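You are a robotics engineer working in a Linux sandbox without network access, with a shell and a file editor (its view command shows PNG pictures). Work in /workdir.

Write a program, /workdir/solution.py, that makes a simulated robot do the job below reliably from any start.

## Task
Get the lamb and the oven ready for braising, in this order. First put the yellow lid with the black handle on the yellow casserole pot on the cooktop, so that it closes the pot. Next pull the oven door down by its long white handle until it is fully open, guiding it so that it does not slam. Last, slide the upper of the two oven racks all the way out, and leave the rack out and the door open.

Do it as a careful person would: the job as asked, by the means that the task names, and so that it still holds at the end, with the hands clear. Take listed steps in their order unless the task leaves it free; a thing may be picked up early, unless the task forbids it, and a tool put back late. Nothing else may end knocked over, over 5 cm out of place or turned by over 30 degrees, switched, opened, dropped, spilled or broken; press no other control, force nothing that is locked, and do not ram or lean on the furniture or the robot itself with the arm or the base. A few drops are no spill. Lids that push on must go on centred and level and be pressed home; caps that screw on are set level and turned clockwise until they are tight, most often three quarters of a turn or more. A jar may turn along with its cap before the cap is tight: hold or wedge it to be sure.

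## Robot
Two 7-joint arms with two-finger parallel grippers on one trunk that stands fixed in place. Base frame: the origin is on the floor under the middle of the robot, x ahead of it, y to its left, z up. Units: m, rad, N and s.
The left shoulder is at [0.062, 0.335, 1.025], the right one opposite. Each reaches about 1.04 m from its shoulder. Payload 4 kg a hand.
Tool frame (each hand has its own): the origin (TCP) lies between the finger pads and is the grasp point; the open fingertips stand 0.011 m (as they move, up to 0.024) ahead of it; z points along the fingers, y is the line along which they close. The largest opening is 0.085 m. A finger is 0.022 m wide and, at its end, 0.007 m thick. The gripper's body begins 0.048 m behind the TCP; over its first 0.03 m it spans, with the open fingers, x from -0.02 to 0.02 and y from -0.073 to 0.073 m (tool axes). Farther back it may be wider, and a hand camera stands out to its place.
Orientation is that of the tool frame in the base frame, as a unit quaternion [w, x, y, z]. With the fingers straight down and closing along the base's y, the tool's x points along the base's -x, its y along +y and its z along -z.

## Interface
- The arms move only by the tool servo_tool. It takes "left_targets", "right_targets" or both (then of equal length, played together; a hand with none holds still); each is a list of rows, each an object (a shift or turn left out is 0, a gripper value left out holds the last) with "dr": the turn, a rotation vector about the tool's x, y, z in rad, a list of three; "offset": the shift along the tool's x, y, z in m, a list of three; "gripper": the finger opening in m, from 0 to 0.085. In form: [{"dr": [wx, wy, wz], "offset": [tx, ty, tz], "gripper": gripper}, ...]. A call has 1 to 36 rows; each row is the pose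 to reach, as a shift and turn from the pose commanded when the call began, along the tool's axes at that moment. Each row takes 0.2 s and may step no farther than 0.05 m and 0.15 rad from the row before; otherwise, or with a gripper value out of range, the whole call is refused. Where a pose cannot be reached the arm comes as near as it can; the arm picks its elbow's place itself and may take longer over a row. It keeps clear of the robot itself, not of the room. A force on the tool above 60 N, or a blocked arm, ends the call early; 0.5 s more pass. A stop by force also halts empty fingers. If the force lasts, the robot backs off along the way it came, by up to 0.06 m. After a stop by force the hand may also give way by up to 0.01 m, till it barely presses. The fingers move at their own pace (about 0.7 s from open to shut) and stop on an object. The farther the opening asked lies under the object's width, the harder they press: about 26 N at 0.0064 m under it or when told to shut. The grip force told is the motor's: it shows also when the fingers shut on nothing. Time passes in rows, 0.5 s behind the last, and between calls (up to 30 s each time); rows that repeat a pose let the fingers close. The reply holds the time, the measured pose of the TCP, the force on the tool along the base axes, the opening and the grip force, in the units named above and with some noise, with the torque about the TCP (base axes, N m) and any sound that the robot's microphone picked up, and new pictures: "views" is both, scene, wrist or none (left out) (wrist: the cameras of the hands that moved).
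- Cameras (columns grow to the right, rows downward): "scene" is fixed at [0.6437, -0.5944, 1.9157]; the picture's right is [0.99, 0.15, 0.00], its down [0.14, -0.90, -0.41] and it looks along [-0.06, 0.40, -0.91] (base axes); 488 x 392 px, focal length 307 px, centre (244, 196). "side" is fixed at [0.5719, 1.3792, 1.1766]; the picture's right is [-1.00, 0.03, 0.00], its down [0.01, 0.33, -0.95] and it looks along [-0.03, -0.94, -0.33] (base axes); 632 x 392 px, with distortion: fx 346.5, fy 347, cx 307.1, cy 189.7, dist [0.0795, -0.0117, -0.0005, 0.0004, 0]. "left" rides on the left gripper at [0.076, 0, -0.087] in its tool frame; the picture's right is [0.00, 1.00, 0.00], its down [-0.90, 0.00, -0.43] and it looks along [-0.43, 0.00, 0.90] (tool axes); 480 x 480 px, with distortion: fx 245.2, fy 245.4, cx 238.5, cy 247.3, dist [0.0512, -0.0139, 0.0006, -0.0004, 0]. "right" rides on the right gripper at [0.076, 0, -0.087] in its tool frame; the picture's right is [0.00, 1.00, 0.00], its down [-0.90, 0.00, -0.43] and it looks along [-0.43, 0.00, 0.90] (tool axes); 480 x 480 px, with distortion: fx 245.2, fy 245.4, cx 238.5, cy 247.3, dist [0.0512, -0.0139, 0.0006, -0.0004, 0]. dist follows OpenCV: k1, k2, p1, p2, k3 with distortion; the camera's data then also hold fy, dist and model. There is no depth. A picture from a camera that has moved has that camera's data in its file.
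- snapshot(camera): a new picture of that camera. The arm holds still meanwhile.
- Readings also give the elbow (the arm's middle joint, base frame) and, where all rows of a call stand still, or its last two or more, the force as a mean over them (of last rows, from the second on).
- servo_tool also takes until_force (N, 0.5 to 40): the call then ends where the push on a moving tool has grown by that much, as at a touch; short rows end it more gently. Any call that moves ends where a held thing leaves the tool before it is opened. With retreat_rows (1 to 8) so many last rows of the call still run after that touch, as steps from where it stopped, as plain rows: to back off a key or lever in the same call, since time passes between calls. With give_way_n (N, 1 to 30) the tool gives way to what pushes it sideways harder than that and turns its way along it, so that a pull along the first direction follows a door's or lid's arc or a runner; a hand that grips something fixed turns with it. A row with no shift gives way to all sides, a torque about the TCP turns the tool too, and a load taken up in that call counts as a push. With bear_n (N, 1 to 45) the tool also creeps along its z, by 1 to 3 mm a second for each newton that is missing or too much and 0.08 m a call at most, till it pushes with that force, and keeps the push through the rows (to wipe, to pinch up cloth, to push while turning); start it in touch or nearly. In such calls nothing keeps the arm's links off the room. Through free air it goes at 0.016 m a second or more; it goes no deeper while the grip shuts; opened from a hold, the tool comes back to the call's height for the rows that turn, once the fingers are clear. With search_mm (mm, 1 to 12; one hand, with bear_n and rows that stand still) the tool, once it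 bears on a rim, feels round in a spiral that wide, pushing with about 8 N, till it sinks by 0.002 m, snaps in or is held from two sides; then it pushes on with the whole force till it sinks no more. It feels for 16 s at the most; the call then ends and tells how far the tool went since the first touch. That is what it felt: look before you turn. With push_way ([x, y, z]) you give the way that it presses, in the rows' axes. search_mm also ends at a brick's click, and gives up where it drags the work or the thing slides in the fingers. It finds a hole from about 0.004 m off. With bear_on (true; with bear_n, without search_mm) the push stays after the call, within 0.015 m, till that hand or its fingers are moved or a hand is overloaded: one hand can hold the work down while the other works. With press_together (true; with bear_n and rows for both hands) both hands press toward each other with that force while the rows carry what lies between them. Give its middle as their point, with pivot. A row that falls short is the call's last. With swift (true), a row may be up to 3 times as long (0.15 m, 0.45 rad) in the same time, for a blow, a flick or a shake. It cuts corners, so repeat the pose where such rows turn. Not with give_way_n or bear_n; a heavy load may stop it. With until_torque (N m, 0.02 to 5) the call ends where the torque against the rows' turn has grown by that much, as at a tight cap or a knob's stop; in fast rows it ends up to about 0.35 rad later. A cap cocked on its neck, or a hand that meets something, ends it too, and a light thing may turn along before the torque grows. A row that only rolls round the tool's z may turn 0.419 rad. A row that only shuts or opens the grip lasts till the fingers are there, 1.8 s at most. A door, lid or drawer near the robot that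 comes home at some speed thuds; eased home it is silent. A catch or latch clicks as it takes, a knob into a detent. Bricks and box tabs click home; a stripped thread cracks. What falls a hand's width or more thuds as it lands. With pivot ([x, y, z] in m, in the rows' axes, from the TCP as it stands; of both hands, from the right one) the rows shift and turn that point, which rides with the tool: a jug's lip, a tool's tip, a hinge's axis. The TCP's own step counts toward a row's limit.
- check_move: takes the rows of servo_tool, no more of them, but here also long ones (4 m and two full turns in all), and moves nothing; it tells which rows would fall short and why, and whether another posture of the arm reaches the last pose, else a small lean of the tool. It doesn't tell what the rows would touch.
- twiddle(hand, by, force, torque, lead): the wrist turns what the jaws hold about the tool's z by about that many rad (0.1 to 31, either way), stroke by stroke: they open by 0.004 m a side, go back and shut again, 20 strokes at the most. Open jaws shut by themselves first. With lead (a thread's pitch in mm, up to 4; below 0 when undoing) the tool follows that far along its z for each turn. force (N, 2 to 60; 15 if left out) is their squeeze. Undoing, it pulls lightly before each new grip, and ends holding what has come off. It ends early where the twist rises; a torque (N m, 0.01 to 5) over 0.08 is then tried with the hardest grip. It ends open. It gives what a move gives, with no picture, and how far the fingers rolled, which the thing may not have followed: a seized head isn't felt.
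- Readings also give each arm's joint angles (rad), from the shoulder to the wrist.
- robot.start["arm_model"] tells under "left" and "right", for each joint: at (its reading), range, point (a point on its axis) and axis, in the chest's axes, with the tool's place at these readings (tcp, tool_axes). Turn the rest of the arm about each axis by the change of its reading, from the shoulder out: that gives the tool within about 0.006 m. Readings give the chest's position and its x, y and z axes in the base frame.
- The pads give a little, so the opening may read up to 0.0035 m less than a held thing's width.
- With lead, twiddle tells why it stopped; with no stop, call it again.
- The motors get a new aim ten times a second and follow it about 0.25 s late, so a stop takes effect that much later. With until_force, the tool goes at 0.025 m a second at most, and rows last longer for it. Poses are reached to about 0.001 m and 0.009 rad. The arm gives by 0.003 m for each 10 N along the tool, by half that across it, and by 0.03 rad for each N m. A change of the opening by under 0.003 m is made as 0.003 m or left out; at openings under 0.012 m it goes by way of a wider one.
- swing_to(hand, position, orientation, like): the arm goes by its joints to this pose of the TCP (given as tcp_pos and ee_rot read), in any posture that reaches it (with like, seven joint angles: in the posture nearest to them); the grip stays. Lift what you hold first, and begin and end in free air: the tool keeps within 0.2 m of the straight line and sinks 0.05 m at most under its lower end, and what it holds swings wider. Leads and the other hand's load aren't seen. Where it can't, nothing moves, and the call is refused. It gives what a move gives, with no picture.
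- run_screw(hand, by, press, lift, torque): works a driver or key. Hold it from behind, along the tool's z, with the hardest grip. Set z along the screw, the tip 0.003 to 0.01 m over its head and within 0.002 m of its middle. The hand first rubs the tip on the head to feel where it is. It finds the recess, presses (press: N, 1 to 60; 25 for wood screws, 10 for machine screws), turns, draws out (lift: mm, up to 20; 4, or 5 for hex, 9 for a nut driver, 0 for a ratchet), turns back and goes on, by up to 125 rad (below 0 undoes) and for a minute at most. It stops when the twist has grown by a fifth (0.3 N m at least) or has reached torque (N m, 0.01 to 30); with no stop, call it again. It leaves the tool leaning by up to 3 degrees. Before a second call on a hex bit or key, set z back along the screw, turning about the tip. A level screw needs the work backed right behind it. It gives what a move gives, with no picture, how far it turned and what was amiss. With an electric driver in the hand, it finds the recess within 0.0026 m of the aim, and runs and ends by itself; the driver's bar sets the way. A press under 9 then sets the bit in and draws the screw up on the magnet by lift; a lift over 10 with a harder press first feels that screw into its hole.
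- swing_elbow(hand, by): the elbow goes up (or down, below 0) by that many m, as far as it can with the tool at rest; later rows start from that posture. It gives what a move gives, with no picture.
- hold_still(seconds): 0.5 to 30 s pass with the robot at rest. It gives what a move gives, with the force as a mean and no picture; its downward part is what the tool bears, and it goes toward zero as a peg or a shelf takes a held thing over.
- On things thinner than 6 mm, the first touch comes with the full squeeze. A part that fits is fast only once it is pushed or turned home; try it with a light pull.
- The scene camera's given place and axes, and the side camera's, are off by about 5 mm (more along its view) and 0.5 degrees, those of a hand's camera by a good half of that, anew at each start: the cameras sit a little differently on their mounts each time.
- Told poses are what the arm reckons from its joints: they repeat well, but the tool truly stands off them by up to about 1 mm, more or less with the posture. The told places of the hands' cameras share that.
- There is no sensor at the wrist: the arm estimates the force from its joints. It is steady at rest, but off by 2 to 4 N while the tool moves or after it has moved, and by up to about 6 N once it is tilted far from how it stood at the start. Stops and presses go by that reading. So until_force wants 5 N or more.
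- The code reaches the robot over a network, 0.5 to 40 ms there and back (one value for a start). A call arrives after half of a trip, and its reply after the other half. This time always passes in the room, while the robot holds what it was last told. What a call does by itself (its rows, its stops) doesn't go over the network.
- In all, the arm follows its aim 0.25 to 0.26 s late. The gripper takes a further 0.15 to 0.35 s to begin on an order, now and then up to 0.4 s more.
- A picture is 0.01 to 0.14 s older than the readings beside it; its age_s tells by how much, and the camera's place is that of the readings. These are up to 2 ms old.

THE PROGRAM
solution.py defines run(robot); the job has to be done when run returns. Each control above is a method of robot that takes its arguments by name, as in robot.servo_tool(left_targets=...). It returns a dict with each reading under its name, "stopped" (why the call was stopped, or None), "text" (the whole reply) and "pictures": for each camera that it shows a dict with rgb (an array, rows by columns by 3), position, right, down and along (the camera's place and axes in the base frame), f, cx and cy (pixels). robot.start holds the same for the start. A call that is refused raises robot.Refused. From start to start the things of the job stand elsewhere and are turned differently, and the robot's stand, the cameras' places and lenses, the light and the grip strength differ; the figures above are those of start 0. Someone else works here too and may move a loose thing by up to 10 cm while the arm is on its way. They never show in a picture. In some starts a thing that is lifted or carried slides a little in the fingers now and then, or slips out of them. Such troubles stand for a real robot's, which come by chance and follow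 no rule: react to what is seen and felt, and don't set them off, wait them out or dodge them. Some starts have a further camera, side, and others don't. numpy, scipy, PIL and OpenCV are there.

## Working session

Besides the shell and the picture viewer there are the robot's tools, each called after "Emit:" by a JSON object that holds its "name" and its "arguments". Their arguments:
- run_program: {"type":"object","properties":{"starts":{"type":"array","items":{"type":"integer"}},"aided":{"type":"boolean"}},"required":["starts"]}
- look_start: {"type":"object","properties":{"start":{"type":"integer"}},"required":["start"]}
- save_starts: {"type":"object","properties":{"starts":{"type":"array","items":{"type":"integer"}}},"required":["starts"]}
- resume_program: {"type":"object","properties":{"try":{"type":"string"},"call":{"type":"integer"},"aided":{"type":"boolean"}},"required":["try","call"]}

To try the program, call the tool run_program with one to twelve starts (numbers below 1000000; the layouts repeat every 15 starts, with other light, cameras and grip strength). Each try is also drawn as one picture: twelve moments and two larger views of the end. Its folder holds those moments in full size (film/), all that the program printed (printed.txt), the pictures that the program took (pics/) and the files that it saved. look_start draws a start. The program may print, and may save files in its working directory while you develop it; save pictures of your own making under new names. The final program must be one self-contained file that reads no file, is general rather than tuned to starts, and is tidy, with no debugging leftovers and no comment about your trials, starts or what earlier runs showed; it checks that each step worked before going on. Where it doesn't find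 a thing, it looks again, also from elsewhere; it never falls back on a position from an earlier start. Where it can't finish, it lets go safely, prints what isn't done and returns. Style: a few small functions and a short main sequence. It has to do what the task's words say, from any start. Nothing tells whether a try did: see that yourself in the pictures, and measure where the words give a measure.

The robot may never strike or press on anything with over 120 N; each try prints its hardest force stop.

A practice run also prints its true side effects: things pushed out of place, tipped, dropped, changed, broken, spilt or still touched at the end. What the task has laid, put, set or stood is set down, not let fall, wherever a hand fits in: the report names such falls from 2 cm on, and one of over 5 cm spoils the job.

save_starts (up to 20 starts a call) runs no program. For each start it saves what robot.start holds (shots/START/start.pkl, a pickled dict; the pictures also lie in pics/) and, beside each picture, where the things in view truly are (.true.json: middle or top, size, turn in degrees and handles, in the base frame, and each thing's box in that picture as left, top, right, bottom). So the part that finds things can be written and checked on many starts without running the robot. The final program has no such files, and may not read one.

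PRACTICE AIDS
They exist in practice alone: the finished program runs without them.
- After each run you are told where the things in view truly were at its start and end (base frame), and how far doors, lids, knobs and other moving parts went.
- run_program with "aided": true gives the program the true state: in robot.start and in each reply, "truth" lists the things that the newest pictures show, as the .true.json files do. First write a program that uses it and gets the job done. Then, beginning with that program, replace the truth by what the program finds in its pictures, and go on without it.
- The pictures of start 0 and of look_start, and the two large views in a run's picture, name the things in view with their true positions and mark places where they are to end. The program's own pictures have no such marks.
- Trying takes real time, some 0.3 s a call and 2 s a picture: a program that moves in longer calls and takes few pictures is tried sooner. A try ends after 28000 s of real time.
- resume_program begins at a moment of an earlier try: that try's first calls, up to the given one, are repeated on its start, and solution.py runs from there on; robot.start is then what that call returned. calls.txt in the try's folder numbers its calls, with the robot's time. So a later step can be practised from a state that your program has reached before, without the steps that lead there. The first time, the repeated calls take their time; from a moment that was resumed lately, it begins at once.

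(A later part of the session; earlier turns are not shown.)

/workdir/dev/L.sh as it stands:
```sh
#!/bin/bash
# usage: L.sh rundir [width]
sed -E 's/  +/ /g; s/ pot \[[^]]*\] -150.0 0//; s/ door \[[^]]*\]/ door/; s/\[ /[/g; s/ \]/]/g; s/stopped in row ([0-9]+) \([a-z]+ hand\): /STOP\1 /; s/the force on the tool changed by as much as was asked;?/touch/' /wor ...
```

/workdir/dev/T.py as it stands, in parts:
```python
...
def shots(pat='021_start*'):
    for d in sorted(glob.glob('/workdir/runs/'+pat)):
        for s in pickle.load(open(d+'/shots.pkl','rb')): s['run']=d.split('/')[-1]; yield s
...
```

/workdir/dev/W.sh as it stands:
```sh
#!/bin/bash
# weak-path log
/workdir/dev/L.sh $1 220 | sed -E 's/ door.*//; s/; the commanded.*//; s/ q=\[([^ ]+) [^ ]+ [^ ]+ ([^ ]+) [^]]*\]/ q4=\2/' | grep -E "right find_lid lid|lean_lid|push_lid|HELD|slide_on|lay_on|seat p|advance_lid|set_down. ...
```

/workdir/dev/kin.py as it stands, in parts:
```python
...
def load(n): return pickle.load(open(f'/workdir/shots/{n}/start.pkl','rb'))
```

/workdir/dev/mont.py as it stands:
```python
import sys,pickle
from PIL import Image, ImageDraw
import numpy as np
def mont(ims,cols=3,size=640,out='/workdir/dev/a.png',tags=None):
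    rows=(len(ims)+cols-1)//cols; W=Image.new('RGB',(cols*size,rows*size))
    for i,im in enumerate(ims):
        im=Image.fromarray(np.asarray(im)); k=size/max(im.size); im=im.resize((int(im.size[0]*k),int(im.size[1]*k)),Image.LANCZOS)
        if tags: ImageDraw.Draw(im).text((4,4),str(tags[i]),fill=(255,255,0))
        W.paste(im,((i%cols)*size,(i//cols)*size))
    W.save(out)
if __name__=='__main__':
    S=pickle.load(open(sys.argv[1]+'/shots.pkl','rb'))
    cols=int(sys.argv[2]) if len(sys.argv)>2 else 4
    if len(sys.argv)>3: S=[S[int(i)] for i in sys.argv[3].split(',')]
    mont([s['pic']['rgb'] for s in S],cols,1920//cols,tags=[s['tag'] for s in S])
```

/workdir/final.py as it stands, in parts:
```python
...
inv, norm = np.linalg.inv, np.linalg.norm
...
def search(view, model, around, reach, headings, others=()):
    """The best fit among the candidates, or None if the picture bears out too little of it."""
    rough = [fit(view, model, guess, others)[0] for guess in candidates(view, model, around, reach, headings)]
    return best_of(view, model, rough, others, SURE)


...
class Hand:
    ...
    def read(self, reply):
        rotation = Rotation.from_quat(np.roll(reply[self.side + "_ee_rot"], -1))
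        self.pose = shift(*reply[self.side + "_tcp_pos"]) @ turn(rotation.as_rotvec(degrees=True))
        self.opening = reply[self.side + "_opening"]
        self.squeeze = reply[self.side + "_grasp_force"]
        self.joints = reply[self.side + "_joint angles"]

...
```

Emit:
{"name": "run_program", "arguments": {"starts": [37,28,32,34], "aided": true}}

```text
start 37: the program ran to its end; ended at 98 s after 66 calls; force stops 0; side effects: none; picture: runs/050_start37/film.png
truly, at the start (base frame, m): casserole lid middle [0.425, -0.368, 0.952], turned 48.0 degrees; casserole pot middle [0.958, -0.345, 0.97], turned -150.0 degrees; oven door middle [0.869, 0.092, 0.516], turned to -0.0 degrees (shut 0.0, open 88.0); front right burner knob middle [0.632, -0.109, 0.848], turned to 0.0 degrees (shut 0.0, open 190.0)
truly, at the end (base frame, m): casserole lid middle [0.957, -0.346, 1.058], turned 30.0 degrees; casserole pot middle [0.958, -0.345, 0.97], turned -150.0 degrees; oven door middle [0.869, 0.092, 0.516], turned to -0.0 degrees (shut 0.0, open 88.0); back right burner knob middle [0.703, -0.038, 0.848], turned to 0.0 degrees (shut 0.0, open 190.0); front right burner knob middle [0.632, -0.109, 0.848], turned to 0.0 degrees (shut 0.0, open 190.0); oven dial middle [0.851, 0.111, 0.848], turned to 0.0 degrees (shut 0.0, open 240.0); pink cutting board middle [0.672, -0.672, 0.922], turned -135.0 degrees
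truly, parts that move: oven door turns from 0 (shut) to 88 (open) degrees: -0 at the start, -0 to -0 on the way, -0 at the end; front right burner knob turns from 0 (shut) to 190 (open) degrees: 0 at the start, 0 to 0 on the way, 0 at the end; oven dial turns from 0 (shut) to 240 (open) degrees: 0 at the start, 0 to 0 on the way, 0 at the end; back right burner knob turns from 0 (shut) to 190 (open) degrees: 0 at the start, 0 to 0 on the way, 0 at the end; back left burner knob turns from 0 (shut) to 190 (open) degrees: 0 at the start, 0 to 0 on the way, 0 at the end; front left burner knob turns from 0 (shut) to 190 (open) degrees: 0 at the start, 0 to 0 on the way, 0 at the end; top kitchen unit drawer slides from 0 (shut) to 635 (open) mm: 0 at the start, 0 to 0 on the way, 0 at the end; second kitchen unit drawer slides from 0 (shut) to 635 (open) mm: 0 at the start, 0 to 0 on the way, 0 at the end
DX 0.006
Starting over with the lid: stopped in row 6 (right hand): the held thing left the tool; the commanded pose is now the measured one
closed

start 28: the program ran to its end; ended at 83 s after 53 calls; force stops 0; side effects: casserole was pushed out of place; picture: runs/050_start28/film.png
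truly, at the start (base frame, m): casserole lid middle [0.561, -0.337, 0.952], turned -138.0 degrees; casserole pot middle [0.958, -0.344, 0.97], turned -150.0 degrees; oven door middle [0.869, 0.092, 0.516], turned to -0.0 degrees (shut 0.0, open 88.0); front right burner knob middle [0.632, -0.108, 0.848], turned to 0.0 degrees (shut 0.0, open 190.0)
truly, at the end (base frame, m): casserole lid middle [0.96, -0.356, 1.003], turned -153.0 degrees; casserole pot middle [1.188, -0.201, 0.97], turned -133.0 degrees; oven door middle [0.869, 0.092, 0.516], turned to -0.0 degrees (shut 0.0, open 88.0); back left burner knob middle [1.0, 0.259, 0.848], turned to 0.0 degrees (shut 0.0, open 190.0); oven dial middle [0.851, 0.111, 0.848], turned to 0.0 degrees (shut 0.0, open 240.0); front left burner knob middle [1.07, 0.33, 0.848], turned to 0.0 degrees (shut 0.0, open 190.0); pink cutting board middle [0.672, -0.672, 0.922], turned -135.0 degrees
truly, parts that move: oven door turns from 0 (shut) to 88 (open) degrees: -0 at the start, -0 to -0 on the way, -0 at the end; front right burner knob turns from 0 (shut) to 190 (open) degrees: 0 at the start, 0 to 0 on the way, 0 at the end; oven dial turns from 0 (shut) to 240 (open) degrees: 0 at the start, 0 to 0 on the way, 0 at the end; back right burner knob turns from 0 (shut) to 190 (open) degrees: 0 at the start, 0 to 0 on the way, 0 at the end; back left burner knob turns from 0 (shut) to 190 (open) degrees: 0 at the start, 0 to 0 on the way, 0 at the end; front left burner knob turns from 0 (shut) to 190 (open) degrees: 0 at the start, 0 to 0 on the way, 0 at the end; top kitchen unit drawer slides from 0 (shut) to 635 (open) mm: 0 at the start, 0 to 0 on the way, 0 at the end; second kitchen unit drawer slides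 from 0 (shut) to 635 (open) mm: 0 at the start, 0 to 0 on the way, 0 at the end
DX 0.009
Starting over with the lid: stopped in row 13 (right hand): the arm was blocked; the commanded pose is now the measured one
FAILED the pot was not found

start 32: the program ran to its end; ended at 296 s after 232 calls; force stops 0; side effects: casserole was pushed out of place; picture: runs/050_start32/film.png
truly, at the start (base frame, m): casserole lid middle [0.444, -0.477, 0.952], turned 148.0 degrees; casserole pot middle [0.958, -0.345, 0.97], turned -150.0 degrees; oven door middle [0.869, 0.092, 0.516], turned to -0.0 degrees (shut 0.0, open 88.0); front right burner knob middle [0.632, -0.109, 0.848], turned to 0.0 degrees (shut 0.0, open 190.0)
truly, at the end (base frame, m): casserole lid middle [1.009, -0.363, 1.061], turned -156.0 degrees; casserole pot middle [1.032, -0.35, 0.97], turned -146.0 degrees; oven door middle [0.869, 0.092, 0.516], turned to -0.0 degrees (shut 0.0, open 88.0); onion wedge middle [1.058, -0.311, 0.98], turned 172.0 degrees; back right burner knob middle [0.703, -0.038, 0.848], turned to 0.0 degrees (shut 0.0, open 190.0); lamb shank middle [1.096, -0.303, 0.956], turned 120.0 degrees; front right burner knob middle [0.632, -0.109, 0.848], turned to 0.0 degrees (shut 0.0, open 190.0); oven dial middle [0.851, 0.111, 0.848], turned to 0.0 degrees (shut 0.0, open 240.0); pink cutting board middle [0.672, -0.672, 0.922], turned -135.0 degrees
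truly, parts that move: oven door turns from 0 (shut) to 88 (open) degrees: -0 at the start, -0 to -0 on the way, -0 at the end; front right burner knob turns from 0 (shut) to 190 (open) degrees: 0 at the start, 0 to 0 on the way, 0 at the end; oven dial turns from 0 (shut) to 240 (open) degrees: 0 at the start, 0 to 0 on the way, 0 at the end; back left burner knob turns from 0 (shut) to 190 (open) degrees: 0 at the start, 0 to 0 on the way, 0 at the end; back right burner knob turns from 0 (shut) to 190 (open) degrees: 0 at the start, 0 to 0 on the way, 0 at the end; front left burner knob turns from 0 (shut) to 190 (open) degrees: 0 at the start, 0 to 0 on the way, 0 at the end; top kitchen unit drawer slides from 0 (shut) to 635 (open) mm: 0 at the start, 0 to 0 on the way, 0 at the end; second kitchen unit drawer slides from 0 (shut) to 635 (open) mm: 0 at the start, 0 to 0 on the way, 0 at the end
DX -0.008
Starting over with the lid: the lid caught on the far rim
Starting over with the lid: the lid caught on the far rim
Starting over with the lid: the lid caught on the far rim
Starting over with the lid: the lid caught on the far rim
Starting over with the lid: the lid caught on the far rim
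Starting over with the lid: the lid caught on the far rim
Starting over with the lid: the right hand fell short of a pose
Starting over with the lid: the right hand fell short of a pose
Starting over with the lid: the right hand fell short of a pose
Starting over with the lid: the right hand fell short of a pose
FAILED too many rounds

start 34: the program ran to its end; ended at 128 s after 88 calls; force stops 0; side effects: none; picture: runs/050_start34/film.png
truly, at the start (base frame, m): casserole lid middle [0.506, -0.341, 0.952], turned -107.0 degrees; casserole pot middle [0.922, -0.38, 0.97], turned -150.0 degrees; oven door middle [0.834, 0.057, 0.516], turned to -0.0 degrees (shut 0.0, open 88.0); front right burner knob middle [0.597, -0.144, 0.848], turned to 0.0 degrees (shut 0.0, open 190.0)
truly, at the end (base frame, m): casserole lid middle [0.922, -0.382, 1.058], turned -150.0 degrees; casserole pot middle [0.922, -0.38, 0.97], turned -150.0 degrees; oven door middle [0.834, 0.057, 0.516], turned to -0.0 degrees (shut 0.0, open 88.0); back right burner knob middle [0.667, -0.073, 0.848], turned to 0.0 degrees (shut 0.0, open 190.0); front right burner knob middle [0.597, -0.144, 0.848], turned to 0.0 degrees (shut 0.0, open 190.0); oven dial middle [0.816, 0.075, 0.848], turned to 0.0 degrees (shut 0.0, open 240.0); pink cutting board middle [0.636, -0.707, 0.922], turned -135.0 degrees
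truly, parts that move: oven door turns from 0 (shut) to 88 (open) degrees: -0 at the start, -0 to -0 on the way, -0 at the end; front right burner knob turns from 0 (shut) to 190 (open) degrees: 0 at the start, 0 to 0 on the way, 0 at the end; oven dial turns from 0 (shut) to 240 (open) degrees: 0 at the start, 0 to 0 on the way, 0 at the end; back right burner knob turns from 0 (shut) to 190 (open) degrees: 0 at the start, 0 to 0 on the way, 0 at the end; back left burner knob turns from 0 (shut) to 190 (open) degrees: 0 at the start, 0 to 0 on the way, 0 at the end; front left burner knob turns from 0 (shut) to 190 (open) degrees: 0 at the start, 0 to 0 on the way, 0 at the end; top kitchen unit drawer slides from 0 (shut) to 635 (open) mm: 0 at the start, 0 to 0 on the way, 0 at the end; second kitchen unit drawer slides from 0 (shut) to 635 (open) mm: 0 at the start, 0 to 0 on the way, 0 at the end
DX -0.008
Starting over with the lid: the lid is no longer where it was
Starting over with the lid: stopped in row 7 (right hand): the held thing left the tool; the commanded pose is now the measured one
Starting over with the lid: stopped in row 5 (right hand): the held thing left the tool; the commanded pose is now the measured one
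closed
```

```bash
cd /workdir; for s in 37 28 34; do echo == $s; dev/W.sh 050_start$s 2>/dev/null | cut -c1-150 | head -34; done
```

```text
== 37
 LOOK 3 right find_lid lid [0.425, -0.368, 0.952] 48.0 0
 32.8 r stand_lid p=[0.5722 -0.4066 1.0087] F=[-0.9 2.8 1.4] op=0.0 q4=1.28 g23 STOP6 the held thing left the tool
 LOOK 7 right find_lid lid [0.493, -0.388, 0.952] 36.0 0
 53.2 r set_down p=[0.592 -0.4107 0.9886] F=[-2.6 0.4 -11.3] op=0.0216 q4=1.24 g29 STOP7 touch the 
 LOOK 11 right find_lid lid [0.589, -0.412, 0.952] 20.0 0
 71.6 r advance_lid p=[0.5751 -0.4197 1.15] F=[0.5 2. -13.7] op=0.022 q4=1.94 g29 
 LOOK 15 left advance_lid lid [0.58, -0.418, 1.107] 20.0 15
 HELD off [-346.3 120.6 57.9] [0.3 0.4 -9.6] aim-pot [0. 0. 0.] aimz 1.9
 74.8 r lay_on p=[0.7692 -0.4475 1.1518] F=[0.7 2.8 -14.1] op=0.022 q4=1.35 g29 
 LOOK 16 left lay_on lid [0.773, -0.446, 1.109] 20.0 16
 HELD off [-191.2 -0.9 59.3] [0.4 0.5 -9.5] aim-pot [0. 0. 0.] aimz 2.2
 77.2 r lay_on p=[0.8123 -0.4209 1.1033] F=[-0.4 1.7 -12.] op=0.022 q4=1.32 g28 
 80.3 r slide_on p=[0.907 -0.3669 1.108] F=[-2. 2.2 0.4] op=0.022 q4=0.98 g29 
 LOOK 17 left slide_on lid [0.918, -0.363, 1.061] 20.0 2
 HELD off [-43.7 5.3 1.7] [-0.4 1.7 -9.7] aim-pot [10.4 2.9 16.7] aimz 16.3
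 81.9 r slide_on p=[0.9327 -0.3525 1.1081] F=[-6.4 4.2 -7.1] op=0.022 q4=0.8 g29 
 84.0 r seat p=[0.9453 -0.3535 1.1071] F=[-3.5 2.6 -3.5] op=0.022 q4=0.49 g29 
 HELD off [-3.8 -1.5 0.4] [-0.7 0.9 -0.5] aim-pot [9.3 6.9 17.1] aimz 16.4
 87.7 r seat p=[0.9475 -0.3519 1.105] F=[2.5 2.2 -3.6] op=0.022 q4=0.47 g28 
 89.3 r set_down p=[0.9464 -0.3518 1.1049] F=[1.5 2.4 -3.4] op=0.022 q4=0.51 g30 STOP6 touch the 
 LOOK 19 right find_lid lid [0.957, -0.346, 1.058] 30.0 0
 CLOSES True [-1. -2.4 1.7] [-0.9 -0.1 -0.8]
== 28
 LOOK 3 right find_lid lid [0.561, -0.337, 0.952] -138.0 0
 37.5 r set_down p=[0.5853 -0.4063 0.9837] F=[0.3 -0.5 -13.5] op=0.0216 q4=1.28 g25 STOP9 touch the 
 LOOK 7 right find_lid lid [0.586, -0.407, 0.952] -160.0 0
 56.3 r advance_lid p=[0.5725 -0.4071 1.1497] F=[0.7 2.1 -18.4] op=0.0225 q4=1.98 g25 
 LOOK 11 left advance_lid lid [0.57, -0.409, 1.102] -160.0 20
 HELD off [-342.1 125.9 58.2] [0.2 -0. -9.1] aim-pot [0. 0. 0.] aimz 1.5
 58.5 r lay_on p=[0.7646 -0.4446 1.1553] F=[-4. -1. -11.4] op=0.0225 q4=1.42 g25 
 LOOK 12 left lay_on lid [0.76, -0.445, 1.105] -161.0 23 pot [0.996, -0.335, 0.97] -143.0 0
 HELD off [-225.4 37.6 63.9] [-0.2 -1.4 -17.1] aim-pot [0. 0. 0.] aimz 2.0
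 61.6 r lay_on p=[0.8559 -0.4309 1.0924] F=[-6.9 -1.4 -16.] op=0.0219 q4=1.04 g26 
 65.2 r slide_on p=[0.9472 -0.3654 1.0579] F=[0.8 1.7 -8.2] op=0.0219 q4=0.6 g26 STOP13 the arm was blocked
 66.8 r set_down p=[0.9456 -0.3655 1.0576] F=[-0.3 1.6 -8.7] op=0.0219 q4=0.63 g26 STOP5 touch the 
 LOOK 13 right find_lid lid [0.96, -0.356, 1.003] -153.0 24 pot [1.188, -0.201, 0.97] -133.0 0
== 34
 LOOK 3 right find_lid lid [0.506, -0.341, 0.952] -107.0 0
 LOOK 7 right find_lid lid [0.436, -0.409, 0.952] -107.0 0
 49.4 r set_down p=[0.5518 -0.4468 0.9842] F=[0.2 -1.4 -12.7] op=0.0216 q4=1.38 g24 STOP9 touch the 
 LOOK 12 right find_lid lid [0.554, -0.446, 0.952] -160.0 0
 68.7 r advance_lid p=[0.5235 -0.4517 1.1454] F=[0. -0.9 1.6] op=0.0 q4=2. g20 STOP7 the held thing left the tool
 LOOK 16 right find_lid lid [0.542, -0.455, 0.952] -155.0 0
 86.6 r advance_lid p=[0.513 -0.4632 1.0909] F=[0.3 0.3 2.] op=0.0 q4=2.05 g20 STOP5 the held thing left the tool
 LOOK 20 right find_lid lid [0.525, -0.458, 0.952] -155.0 0
 106.1 r advance_lid p=[0.4948 -0.4668 1.1488] F=[1. 0.7 -13.7] op=0.0219 q4=1.95 g24 
 LOOK 24 left advance_lid lid [0.518, -0.456, 1.117] -154.0 14
 HELD off [-390.7 130.4 55.5] [-0.1 0.7 -3.3] aim-pot [0. 0. 0.] aimz 3.0
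 108.7 r lay_on p=[0.7324 -0.4817 1.1484] F=[0.1 0.9 -12.7] op=0.0219 q4=1.44 g24 
 LOOK 25 left lay_on lid [0.757, -0.473, 1.116] -161.0 12
 HELD off [-196.3 -0.1 50.6] [1. 7.3 -9.1] aim-pot [-1.6 0. 4.8] aimz 8.2
 111.9 r lay_on p=[0.7731 -0.456 1.1091] F=[-0.6 -0.2 -14.1] op=0.0219 q4=1.42 g24 
 115.1 r slide_on p=[0.8706 -0.4042 1.0939] F=[-1.5 1.1 -9.6] op=0.0219 q4=1.13 g24 
 LOOK 26 left slide_on lid [0.902, -0.394, 1.062] -161.0 1
 HELD off [-24.8 0.5 3.2] [-1. 0.6 -11.1] aim-pot [-6.8 -1.4 0.2] aimz 0.6
 116.4 r slide_on p=[0.8824 -0.3991 1.0938] F=[-1.8 1.5 -8.8] op=0.0219 q4=1.08 g23 
 118.5 r seat p=[0.8938 -0.398 1.0901] F=[-0.5 -1. -7.7] op=0.0219 q4=0.85 g24 
 120.0 r set_down p=[0.8937 -0.398 1.0897] F=[1.4 -1.2 -3.7] op=0.0219 q4=0.88 g24 STOP5 touch the 
 LOOK 27 right find_lid lid [0.922, -0.382, 1.058] -150.0 0
 CLOSES True [-1.7 1.2 2.5] [-0.8 -0.2 -0.1]
```

```bash
cd /workdir; cat dev/W.sh; grep -v "^       \(lid\|pot\|oven\)" runs/050_start32/log.txt | sed -n '/FORCED/,$p' | grep -v "find_lid  \|take_lid  " | sed 's/q=\[[^]]*\]//; s/ door .*//; s/  */ /g' | cut -c1-150 | head -90
```

```text
#!/bin/bash
# weak-path log
/workdir/dev/L.sh $1 220 | sed -E 's/ door.*//; s/; the commanded.*//; s/ q=\[([^ ]+) [^ ]+ [^ ]+ ([^ ]+) [^]]*\]/ q4=\2/' | grep -E "right find_lid lid|lean_lid|push_lid|HELD|slide_on|lay_on|seat p|advance_lid|set_down.*op=0.0[0-2]|CLOSES|STOP" | cut -c1-${2:-135}
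 FORCED -0.008
 57.9 r advance_lid p=[ 0.5749 -0.4169 1.1509] F=[ -1.8 1.3 -19. ] op=0.022 g31 
 LOOK 11 left advance_lid lid [0.598, -0.409, 1.113] -159.0 10 pot [0.958, -0.345, 0.97] -150.0 0 
 HELD off [-345.7 131.1 51.4] [ 0.5 8.3 -9.8] aim-pot [-10.5 -6.6 11.4] aimz 9.9
 60.4 r lay_on p=[ 0.7673 -0.4538 1.1569] F=[ -2.4 1.6 -19.3] op=0.022 g30 
 LOOK 12 left lay_on lid [0.79, -0.446, 1.12] -160.0 10 pot [0.958, -0.345, 0.97] -150.0 0 
 HELD off [-201.7 -3.6 56.7] [ 0.3 9.8 -8.8] aim-pot [-11.2 -2.7 12.2] aimz 11.0
 63.7 r lay_on p=[ 0.8083 -0.4245 1.1132] F=[ -1.2 2.9 -18.7] op=0.022 g31 
 66.8 r slide_on p=[ 0.904 -0.3677 1.0986] F=[ -2.2 1.4 -12.5] op=0.022 g30 
 LOOK 13 left slide_on lid [0.931, -0.358, 1.061] -160.0 1 pot [0.958, -0.345, 0.97] -150.0 0 
 HELD off [-29.7 2.3 0.4] [-0.1 1.4 -8.6] aim-pot [-10.9 -4.5 10.6] aimz 8.1
 68.1 r slide_on p=[ 0.9163 -0.3597 1.106 ] F=[-12. 2.7 -13.1] op=0.022 g31 
 70.2 r seat p=[ 0.9285 -0.3616 1.0991] F=[ -9.3 1.5 -10.6] op=0.022 g31 
 72.0 r set_down p=[ 0.9283 -0.3621 1.0983] F=[-3. 3.6 -9.7] op=0.022 g31 stopped in row 6 (right hand): the force on the tool changed by as much as w
 74.8 r set_down p=[ 0.9285 -0.3618 1.0923] F=[-0.9 2.3 -2. ] op=0.0852 g0 
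 75.8 r set_down p=[ 0.8833 -0.3874 1.1411] F=[-0.4 2.9 -2.9] op=0.0852 g0 
 LOOK 15 left close_pot lid [0.953, -0.348, 1.061] -150.0 1 pot [0.964, -0.346, 0.97] -149.0 0 
 CLOSES False [-11.4 4.2 4.9] [ 0.4 0.7 -1.7]
 LOOK 18 left advance_lid lid [0.953, -0.348, 1.061] -150.0 1 pot [0.964, -0.346, 0.97] -149.0 0 
 HELD off [-11.3 5.4 2. ] [ 0.5 0.9 -1.6] aim-pot [-3.9 0.8 3.8] aimz -0.9
 89.2 r slide_on p=[ 0.9221 -0.3586 1.0915] F=[ 7.3 10.9 -4.9] op=0.022 g31 
 LOOK 19 left slide_on lid [0.942, -0.351, 1.061] -157.0 1 pot [0.964, -0.346, 0.97] -149.0 0 
 HELD off [-21.6 8.4 1.7] [ 0. 1.1 -7.8] aim-pot [-4. -0.7 3.7] aimz -0.2
 90.5 r slide_on p=[ 0.9324 -0.3616 1.0916] F=[-11.5 2.3 -6.4] op=0.022 g31 
 92.6 r seat p=[ 0.9453 -0.3618 1.0914] F=[-6.5 0.4 -0.3] op=0.022 g31 
 LOOK 20 left seat lid [0.964, -0.352, 1.061] -151.0 1 pot [0.975, -0.349, 0.97] -149.0 0 
 HELD off [-12.3 3.6 1. ] [ 0.1 0.8 -1. ] aim-pot [-3.7 1.6 4.5] aimz 0.6
 94.8 r set_down p=[ 0.9454 -0.3618 1.0906] F=[-6.1 2.3 -2.3] op=0.022 g30 stopped in row 6 (right hand): the force on the tool changed by as much as 
 96.7 r set_down p=[ 0.945 -0.3616 1.091 ] F=[-0.7 2. -2.7] op=0.0852 g0 
 97.6 r set_down p=[ 0.899 -0.3877 1.1395] F=[-0.3 1.5 -2.3] op=0.0852 g0 
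 LOOK 22 left close_pot lid [0.964, -0.352, 1.061] -151.0 1 pot [0.975, -0.349, 0.97] -149.0 0 
 CLOSES False [-12.2 5.2 5.6] [ 0.6 0.8 -2.9]
 LOOK 25 left advance_lid lid [0.964, -0.352, 1.061] -151.0 1 pot [0.975, -0.349, 0.97] -149.0 0 
 HELD off [-12.3 4.6 1.6] [ 0.5 0.9 -2. ] aim-pot [-3.9 1.6 1.9] aimz -2.3
 111.5 r slide_on p=[ 0.9318 -0.3622 1.0899] F=[ 4.2 8.5 -6.1] op=0.022 g31 
 LOOK 26 left slide_on lid [0.951, -0.355, 1.061] -157.0 1 pot [0.975, -0.349, 0.97] -149.0 0 
 HELD off [-23.3 10. 1.9] [ 0.1 1.2 -8. ] aim-pot [-3.6 -0.7 2. ] aimz -2.2
 112.9 r slide_on p=[ 0.9428 -0.364 1.0898] F=[-11.5 1.4 -5.3] op=0.022 g31 
 115.1 r seat p=[ 0.9569 -0.3635 1.0897] F=[-4.1 0.6 -0.6] op=0.022 g31 
 LOOK 27 left seat lid [0.975, -0.353, 1.061] -150.0 1 pot [0.986, -0.351, 0.97] -149.0 0 
 HELD off [-11.5 5.8 1.9] [ 0.2 0.9 -1.4] aim-pot [-3.3 1.3 2.5] aimz -2.2
 117.2 r set_down p=[ 0.957 -0.3635 1.0893] F=[-4.3 1. -2.6] op=0.022 g31 stopped in row 6 (right hand): the force on the tool changed by as much as w
 118.7 r set_down p=[ 0.9577 -0.3627 1.0879] F=[-0.6 1.5 -1.6] op=0.0852 g0 
 119.7 r set_down p=[ 0.9128 -0.388 1.1377] F=[-0.2 2.1 -4.1] op=0.0852 g0 
 LOOK 29 left close_pot lid [0.975, -0.353, 1.061] -150.0 1 pot [0.986, -0.351, 0.97] -149.0 0 
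 CLOSES False [-11.4 5.1 5.3] [ 0.4 0.7 -2.2]
 LOOK 32 left advance_lid lid [0.975, -0.353, 1.061] -150.0 1 pot [0.986, -0.351, 0.97] -149.0 0 
 HELD off [-11.2 6.1 1.7] [ 0.7 1. -1.5] aim-pot [-3.8 0.8 1.8] aimz -2.5
 132.7 r slide_on p=[ 0.9403 -0.3724 1.0896] F=[-1.7 6.6 -7.8] op=0.022 g31 
 LOOK 33 left slide_on lid [0.96, -0.365, 1.061] -158.0 1 pot [0.986, -0.351, 0.97] -149.0 0 
 HELD off [-29.3 3.2 1.3] [-0.2 1.5 -9.1] aim-pot [-3.9 -0.9 1.9] aimz -1.9
 134.1 r slide_on p=[ 0.953 -0.3693 1.0898] F=[-10.1 -0.2 -8.4] op=0.022 g31 
 136.2 r seat p=[ 0.9663 -0.3656 1.0894] F=[-4.2 -0.1 -2.9] op=0.022 g31 
 LOOK 34 left seat lid [0.984, -0.355, 1.061] -149.0 1 pot [0.996, -0.351, 0.97] -148.0 0 
 HELD off [-13. 3.9 1.4] [-0. 1.1 -1.1] aim-pot [-3.8 1.4 2.5] aimz -2.0
 138.3 r set_down p=[ 0.9665 -0.3655 1.0883] F=[-3.7 0.9 -1.7] op=0.022 g31 stopped in row 6 (right hand): the force on the tool changed by as much as
 139.8 r set_down p=[ 0.9664 -0.3654 1.0879] F=[-1.6 1.1 -2.9] op=0.0852 g0 
 140.9 r set_down p=[ 0.9218 -0.3926 1.1367] F=[ 0.3 1.4 -4.1] op=0.0852 g0 
 LOOK 36 left close_pot lid [0.985, -0.355, 1.061] -149.0 1 pot [0.996, -0.351, 0.97] -148.0 0 
 CLOSES False [-12.5 4.5 5.5] [ 0.2 1.1 -1.6]
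 LOOK 39 left advance_lid lid [0.985, -0.355, 1.061] -149.0 1 pot [0.996, -0.351, 0.97] -148.0 0 
 HELD off [-13. 3.5 1.3] [ 0.1 1. -1.6] aim-pot [-4.4 1.1 3.1] aimz -1.0
 154.0 r slide_on p=[ 0.9511 -0.373 1.0909] F=[ 3.4 4.8 -8.2] op=0.022 g31 
 LOOK 40 left slide_on lid [0.972, -0.365, 1.061] -157.0 1 pot [0.996, -0.351, 0.97] -148.0 0 
 HELD off [-28.5 3.1 1.5] [-0.1 1.3 -8.7] aim-pot [-4.4 -0.3 3.5] aimz -0.6
 155.2 r slide_on p=[ 0.9645 -0.371 1.0911] F=[-6. 1.3 -7.4] op=0.022 g31 
 157.4 r seat p=[ 0.9741 -0.37 1.0904] F=[-2.3 -0.9 -2.1] op=0.022 g31 right hand out of reach, approached as far as the arm can: row 7 (row 7: joint 
 LOOK 41 left seat lid [0.993, -0.36, 1.06] -151.0 1 pot [1.008, -0.352, 0.97] -149.0 0 
 HELD off [-17.4 2.4 1.1] [-0.3 1.2 -1.7] aim-pot [-4.4 0.3 3.8] aimz -0.6
 159.8 r set_down p=[ 0.9745 -0.3699 1.0895] F=[-5.3 0.9 -2.1] op=0.022 g31 stopped in row 7 (right hand): the force on the tool changed by as much as
 161.7 r set_down p=[ 0.9746 -0.3697 1.09 ] F=[-0.3 1.1 -2.4] op=0.0852 g0 
 162.7 r set_down p=[ 0.9277 -0.3952 1.1374] F=[-0.7 2.6 -3.6] op=0.0852 g0 
 LOOK 43 left close_pot lid [0.994, -0.36, 1.06] -151.0 1 pot [1.008, -0.352, 0.97] -149.0 0 
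 CLOSES False [-16.8 3.7 5.5] [-0.1 1.3 -2.7]
 LOOK 46 left advance_lid lid [0.994, -0.36, 1.06] -151.0 1 pot [1.008, -0.352, 0.97] -149.0 0 
 HELD off [-17.2 2.3 1.1] [-0.2 1.2 -2.4] aim-pot [-5.3 -0.3 2. ] aimz -2.3
 177.4 r slide_on p=[ 0.9615 -0.3739 1.0898] F=[ 1.8 5.9 -8. ] op=0.022 g31 
 LOOK 47 left slide_on lid [0.983, -0.366, 1.061] -158.0 1 pot [1.008, -0.352, 0.97] -149.0 0 
 HELD off [-29.3 2. 1.1] [-0.1 1.2 -8.7] aim-pot [-5.5 0.1 2.4] aimz -1.5
 178.8 r slide_on p=[ 0.9743 -0.3717 1.0898] F=[-8.2 1.2 -7. ] op=0.022 g31 
 180.7 r seat p=[ 0.9831 -0.3695 1.0895] F=[-2.8 -0.9 -8.7] op=0.022 g31 right hand out of reach, approached as far as the arm can: row 6 (row 6: join
 LOOK 48 left seat lid [1.004, -0.36, 1.061] -154.0 1 pot [1.02, -0.353, 0.97] -150.0 0 
 HELD off [-18.6 4.1 1.2] [-0.1 1.2 -4. ] aim-pot [-5.4 -0.1 2.6] aimz -1.7
 183.0 r set_down p=[ 0.9831 -0.3694 1.0885] F=[-5.2 1.8 -3.9] op=0.022 g31 stopped in row 7 (right hand): the force on the tool changed by as much as
 184.5 r set_down p=[ 0.9837 -0.3694 1.0886] F=[-1.3 0.9 -2.7] op=0.0852 g0 
 185.4 r set_down p=[ 0.9362 -0.3921 1.137 ] F=[-1. 1.5 -2.6] op=0.0852 g0 
 LOOK 50 left close_pot lid [1.004, -0.36, 1.061] -154.0 1 pot [1.02, -0.353, 0.97] -150.0 0 
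 CLOSES False [-18.1 5.8 5.8] [ 0.2 1.2 -5.1]
 LOOK 53 left advance_lid lid [1.004, -0.36, 1.061] -154.0 1 pot [1.02, -0.353, 0.97] -150.0 0 
 HELD off [-18.8 4.8 1.6] [ 0. 1.2 -4.8] aim-pot [-4.7 -0.2 3.9] aimz -0.4
```

```bash
cd /workdir; cat > dev/G.py <<'E'
import re,glob,sys,numpy as np
for d in sorted(sum((glob.glob('/workdir/runs/'+p) for p in sys.argv[1:]),[]),key=lambda d:(d.split('_')[0],int(d.split('start')[-1]))):
    try: log=open(d+'/log.txt').read().split('\n')
    except: continue
    out=[]; pot0=pot=None; tcp=None
    for l in log:
        m=re.search(r'LOOK.* lid \[([^\]]*)\] (\S+) (\S+)',l)
        if m: lid=np.array(m[1].split(','),float); yaw=np.radians((float(m[2])+90)%180-90); tt=m[3]; u=np.array([np.cos(yaw),np.sin(yaw),0])
        m=re.search(r'LOOK.* pot \[([^\]]*)\]',l)
        if m:
            pot=np.array(m[1].split(','),float); pot0=pot if pot0 is None else pot0
        m=re.match(r'\s*([\d.]+) r (\w+)\s+p=\[([^\]]*)\] F=\[([^\]]*)\] op=([\d.]+) q=\[([^\]]*)\] g(\d+)(.*)',l)
        if m:
            tcp,F,q=(np.array(m[k].split(),float) for k in (3,4,6))
            if m[2]=='take_lid' and float(m[5])<0.03:
                e=(tcp-lid); 
                if e@u<-0.005: out.append('|%s x%.0f z%.0f g%s'%('P' if lid[2]>1 else 'S',1000*e@u,1000*e[2],m[7]))
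            if m[2] in('slide_on','seat') and tcp[0]>0.85: out.append('%sF%.0f'%(m[2][1],F@u))
            if 'left the' in m[8]: out.append('DROP')
            if 'reach' in m[8]: out.append('REACH')
        m=re.search(r'HELD off \[([^\]]*)\] \[([^\]]*)\] aim-pot \[([^\]]*)\] aimz (\S+)',l)
        if m:
            o,s,a=(np.array(m[k].split(),float) for k in (1,2,3))
            e=tcp-lid
            out.append('(%.0f,%.0f p%.0f T%s%s)'%(o[0],o[1],s[1],tt,' x%.0f z%.0f'%(1000*e@u,1000*e[2]) if o[0]<-250 else '')+('BLIND' if not a.any() else ''))
        if 'CLOSES' in l: out.append(l.split()[1])
    if out: print(d.split('/')[-1],'pot%.0f'%(1000*np.linalg.norm(pot-pot0)),' '.join(out)[:420])
E
python3 dev/G.py '035*' '042*' '047*' '048*' '049*' '050*'
```

```text
035_start13 pot0 |S x-19 z27 g20 (-342,126 p2 T1 x-17 z46) DROP |S x-20 z29 g21 (-337,121 p-4 T5 x-22 z34) (-190,-4 p-2 T2) lF1 (-28,0 p0 T0) lF-2 eF-3 (-2,-1 p1 T1) eF3
035_start16 pot2 |S x-21 z28 g24 (-337,133 p-3 T3 x-22 z33) (-188,-10 p-4 T4) lF2 (-29,-1 p-0 T0) lF-1 eF-1 (-3,-4 p0 T2) eF0 (-2,-2 p-0 T1) eF6
035_start17 pot0 |S x-6 z31 g37 |S x-22 z27 g37 (-346,124 p-1 T1 x-22 z28) (-189,-6 p-2 T2) lF2 (-27,-2 p-0 T0) lF2 eF1 (0,2 p-0 T0) eF5
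035_start18 pot0 |S x-22 z28 g23 (-339,117 p-3 T3 x-24 z30) (-186,-5 p-4 T4) lF-0 (-29,-0 p-0 T0) lF-2 eF2
035_start19 pot0 |S x-20 z28 g35 (-342,126 p-0 T1 x-20 z28) (-190,-5 p-1 T1) lF-3 (-28,-1 p0 T0) lF-6 eF-3 (-1,-4 p0 T1) eF0
035_start20 pot0 |S x-18 z28 g44 (-346,128 p1 T0 x-18 z28) (-191,-2 p1 T1) lF-3 (-30,-1 p0 T0) lF-1 eF-1
035_start21 pot0 |S x-20 z29 g43 (-340,131 p-1 T2 x-20 z29) (-190,-7 p-2 T2) lF-3 (-30,-1 p0 T0) lF-4 eF-4
035_start22 pot0 |S x-21 z28 g40 (-358,124 p-1 T1 x-21 z32) (-191,-8 p-1 T2) lF1 (-29,-2 p-0 T0) lF-3 eF-3 (-2,-3 p0 T1) eF3
042_start9 pot1 DROP |S x-20 z28 g42 DROP |S x-22 z28 g41 (-347,125 p-1 T1 x-23 z29) (-189,-1 p-1 T2) lF1 (-31,-0 p-0 T0) lF-2 eF0 (-1,-1 p0 T1) eF5 True
042_start29 pot0 |S x-18 z28 g20 DROP |S x-19 z28 g20 DROP |S x-21 z28 g20 DROP |S x-19 z28 g19 DROP |S x-19 z29 g20 DROP REACH REACH |S x-14 z37 g20 DROP REACH |S x-14 z35 g19 DROP REACH |S x-15 z35 g20 DROP REACH |S x-17 z30 g20 DROP REACH |S x-16 z31 g20 DROP |S x-18 z28 g20 DROP REACH |S x-13 z37 g20 DROP REACH |S x-14 z36 g20 DROP REACH |S x-14 z37 g20 DROP REACH |S x-15 z34 g20 DROP REACH |S x-16 z34 g20 DROP REACH |S x-18 z30 
042_start32 pot1 |S x-21 z28 g30 (-339,124 p-1 T2 x-21 z33) (-192,-5 p-2 T2) lF-1 (-30,3 p0 T0) lF-2 eF-1 (-4,-2 p1 T1) eF2 (-2,1 p0 T0) eF3 (-0,0 p-0 T0) eF2 True
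042_start34 pot0 DROP |S x-22 z28 g24 (-350,127 p-2 T3 x-24 z30) (-187,-4 p-4 T4) lF1 (-28,-2 p-0 T0) lF-1 eF-5 (-3,-3 p0 T1) eF0 True
042_start51 pot0 |S x-25 z28 g38 (-342,129 p1 T1 x-24 z28) (-192,-6 p-0 T1) lF-0 (-31,-3 p-0 T0) lF-3 eF-3 True
042_start62 pot0 |S x-21 z28 g30 DROP |S x-21 z28 g30 (-344,122 p0 T0 x-21 z28) (-189,-2 p-0 T1) lF1 (-31,0 p0 T0) lF0 eF1 (-1,-3 p-0 T1) eF5 True
042_start68 pot0 |S x-19 z28 g45 (-347,129 p-1 T2 x-20 z28) (-191,-5 p-2 T3) lF1 (-30,0 p0 T0) lF-0 eF-1 (-2,-4 p-0 T1) eF2 True
042_start72 pot0 |S x-24 z29 g42 (-349,118 p-0 T1 x-24 z29) (-190,-3 p-1 T1) lF-2 (-29,-0 p-0 T0) lF-0 eF-4 True
047_start13 pot0 |S x-12 z31 g21 |P x-59 z3 g20 |P x-23 z31 g21 (-41,-2 p2 T0) lF-0 (-34,-2 p2 T0) lF-2 eF2 (-3,-3 p2 T1) eF2 True
047_start29 pot2 |S x-9 z31 g20 |P x-57 z1 g20 |P x-18 z31 g20 (-49,5 p2 T2) lF2 (-30,-1 p1 T1) lF-5 eF-1 (-0,-3 p0 T1) eF3 (1,-2 p0 T0) eF5 (2,-3 p0 T0) eF4 True
048_start2 pot0 |S x-15 z32 g22 |P x-58 z-1 g22 |P x-26 z29 g22 (-42,-2 p0 T0) lF-3 (-30,1 p0 T0) lF-1 eF-1 (-2,-5 p-0 T2) eF4 True
048_start8 pot2 |S x-14 z31 g21 |P x-61 z-4 g21 |P x-25 z26 g20 (-62,7 p0 T0) lF1 (-32,0 p2 T1) lF-1 eF2 (-1,1 p0 T1) eF5 (2,3 p0 T1) eF6 (0,-2 p0 T0) eF5 True
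048_start9 pot3 |S x-11 z31 g42 DROP |S x-12 z30 g42 |P x-58 z1 g42 |P x-22 z30 g42 (-46,4 p2 T2) lF0 (-30,1 p1 T1) lF-6 eF1 (-6,3 p1 T2) eF4 (3,1 p-0 T1) eF3 True
048_start62 pot0 |S x-14 z31 g30 |P x-56 z2 g30 |P x-22 z30 g30 (-44,-3 p0 T0) lF1 (-30,-2 p0 T0) lF0 eF0 True
049_start25 pot0 |S x-21 z28 g38 (-343,133 p-1 T2 x-22 z29) (-190,-8 p-2 T3) lF-3 (-30,-1 p0 T0) lF-3 eF-0 (-3,-5 p0 T1) eF1 True
049_start26 pot0 |S x-21 z28 g38 (-345,129 p-2 T3 x-22 z28) (-189,-6 p-4 T4) lF-3 (-29,-2 p0 T0) lF-2 eF-3 (-2,-1 p-0 T1) eF2 True
049_start27 pot0 |S x-24 z28 g43 (-345,121 p-0 T1 x-24 z29) (-193,-5 p-0 T0) lF0 (-30,-1 p-0 T0) lF-1 eF-2 (-3,-5 p-0 T1) eF2 True
049_start28 pot0 |S x-20 z28 g26 (-347,124 p-5 T6 x-23 z30) (-183,-4 p-7 T7) lF1 (-29,0 p0 T0) lF0 eF-1 (-3,-2 p0 T1) eF2 True
049_start29 pot3 |S x-10 z31 g19 |P x-58 z1 g20 |P x-19 z30 g19 (-48,6 p2 T2) lF0 (-31,1 p1 T1) lF-3 eF2 (-1,-3 p0 T0) eF4 (0,-3 p0 T0) eF4 (1,-4 p0 T0) eF5 True
049_start31 pot2 |S x-22 z28 g33 (-345,128 p0 T0 x-22 z34) (-190,-3 p-0 T0) lF-3 (-29,-2 p-0 T0) lF-4 eF-2 (-1,0 p-0 T1) eF2 True
049_start33 pot0 |S x-22 z28 g38 (-350,122 p-1 T2 x-22 z28) (-188,-0 p-1 T2) lF1 (-29,-1 p0 T0) lF0 eF-1 True
049_start36 pot0 |S x-23 z28 g30 (-348,128 p-0 T1 x-23 z32) (-190,-3 p-1 T1) lF1 (-28,1 p0 T0) lF-1 eF1 True
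049_start37 pot0 |S x-19 z29 g30 DROP |S x-18 z28 g29 (-337,111 p-10 T11 x-23 z30) |S x-19 z28 g29 (-339,112 p-10 T10 x-23 z31) |S x-19 z29 g29 (-342,102 p-8 T9 x-23 z31) |S x-18 z29 g29 (-343,97 p-10 T10 x-22 z32) |S x-17 z28 g29 (-343,96 p-10 T11 x-23 z31) |S x-20 z28 g29 (-345,98 p-8 T8 x-23 z30) (-179,-7 p-9 T9) lF-2 (-28,-0 p-0 T0) lF-1 eF-1 (-1,-3 p-0 T1) eF4 True
050_start28 pot271 |S x-13 z28 g25 (-342,126 p-0 T20 x3 z48)BLIND (-225,38 p-1 T23)BLIND lF1
050_start32 pot74 |S x-29 z28 g31 (-346,131 p8 T10 x-24 z38) (-202,-4 p10 T10) lF-2 (-30,2 p1 T1) lF-10 eF-8 False |P x-21 z30 g31 (-11,5 p1 T1) lF12 (-22,8 p1 T1) lF-10 eF-6 (-12,4 p1 T1) False |P x-21 z28 g30 (-12,5 p1 T1) lF8 (-23,10 p1 T1) lF-10 eF-4 (-12,6 p1 T1) False |P x-21 z28 g31 (-11,6 p1 T1) lF2 (-29,3 p2 T1) lF-9 eF-4 (-13,4 p1 T1) False |P x-22 z29 g31 (-13,4 p1 T1) lF5 (-28,3 p1 T1) lF-5 eF-2 REACH (-17,2 p1 T1) False |
050_start34 pot0 |S x-31 z29 g24 DROP |S x-30 z28 g24 DROP |S x-32 z28 g24 (-391,130 p1 T14 x-26 z32)BLIND (-196,-0 p7 T12) lF-1 (-25,0 p1 T1) lF-1 eF-1 True
050_start37 pot0 DROP |S x-15 z28 g28 (-346,121 p0 T15 x-5 z43)BLIND (-191,-1 p0 T16)BLIND lF-1 (-44,5 p2 T2) lF-5 eF-2 (-4,-2 p1 T1) eF3 True
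```

```bash
cd /workdir; cat > /tmp/t6.py <<'E'
exec(open('/workdir/dev/T.py').read())
ims=[]
for run,n in (('050_start28',11),('050_start37',15),('049_start37',15),('050_start32',11),('050_start34',24),('050_start32',19)):
    s=pickle.load(open(f'/workdir/runs/{run}/shots.pkl','rb'))[n]; im=s['pic']['rgb']
    crop=im[20:220,260:480] if n!=19 else im[60:220,130:306]
    ims.append(cv2.resize(crop,(660,600),interpolation=cv2.INTER_CUBIC))
cv2.imwrite('/tmp/v.png',np.vstack([np.hstack(ims[:3]),np.hstack(ims[3:])])[...,::-1])
E
python3 /tmp/t6.py
```

```text
(no output)
```

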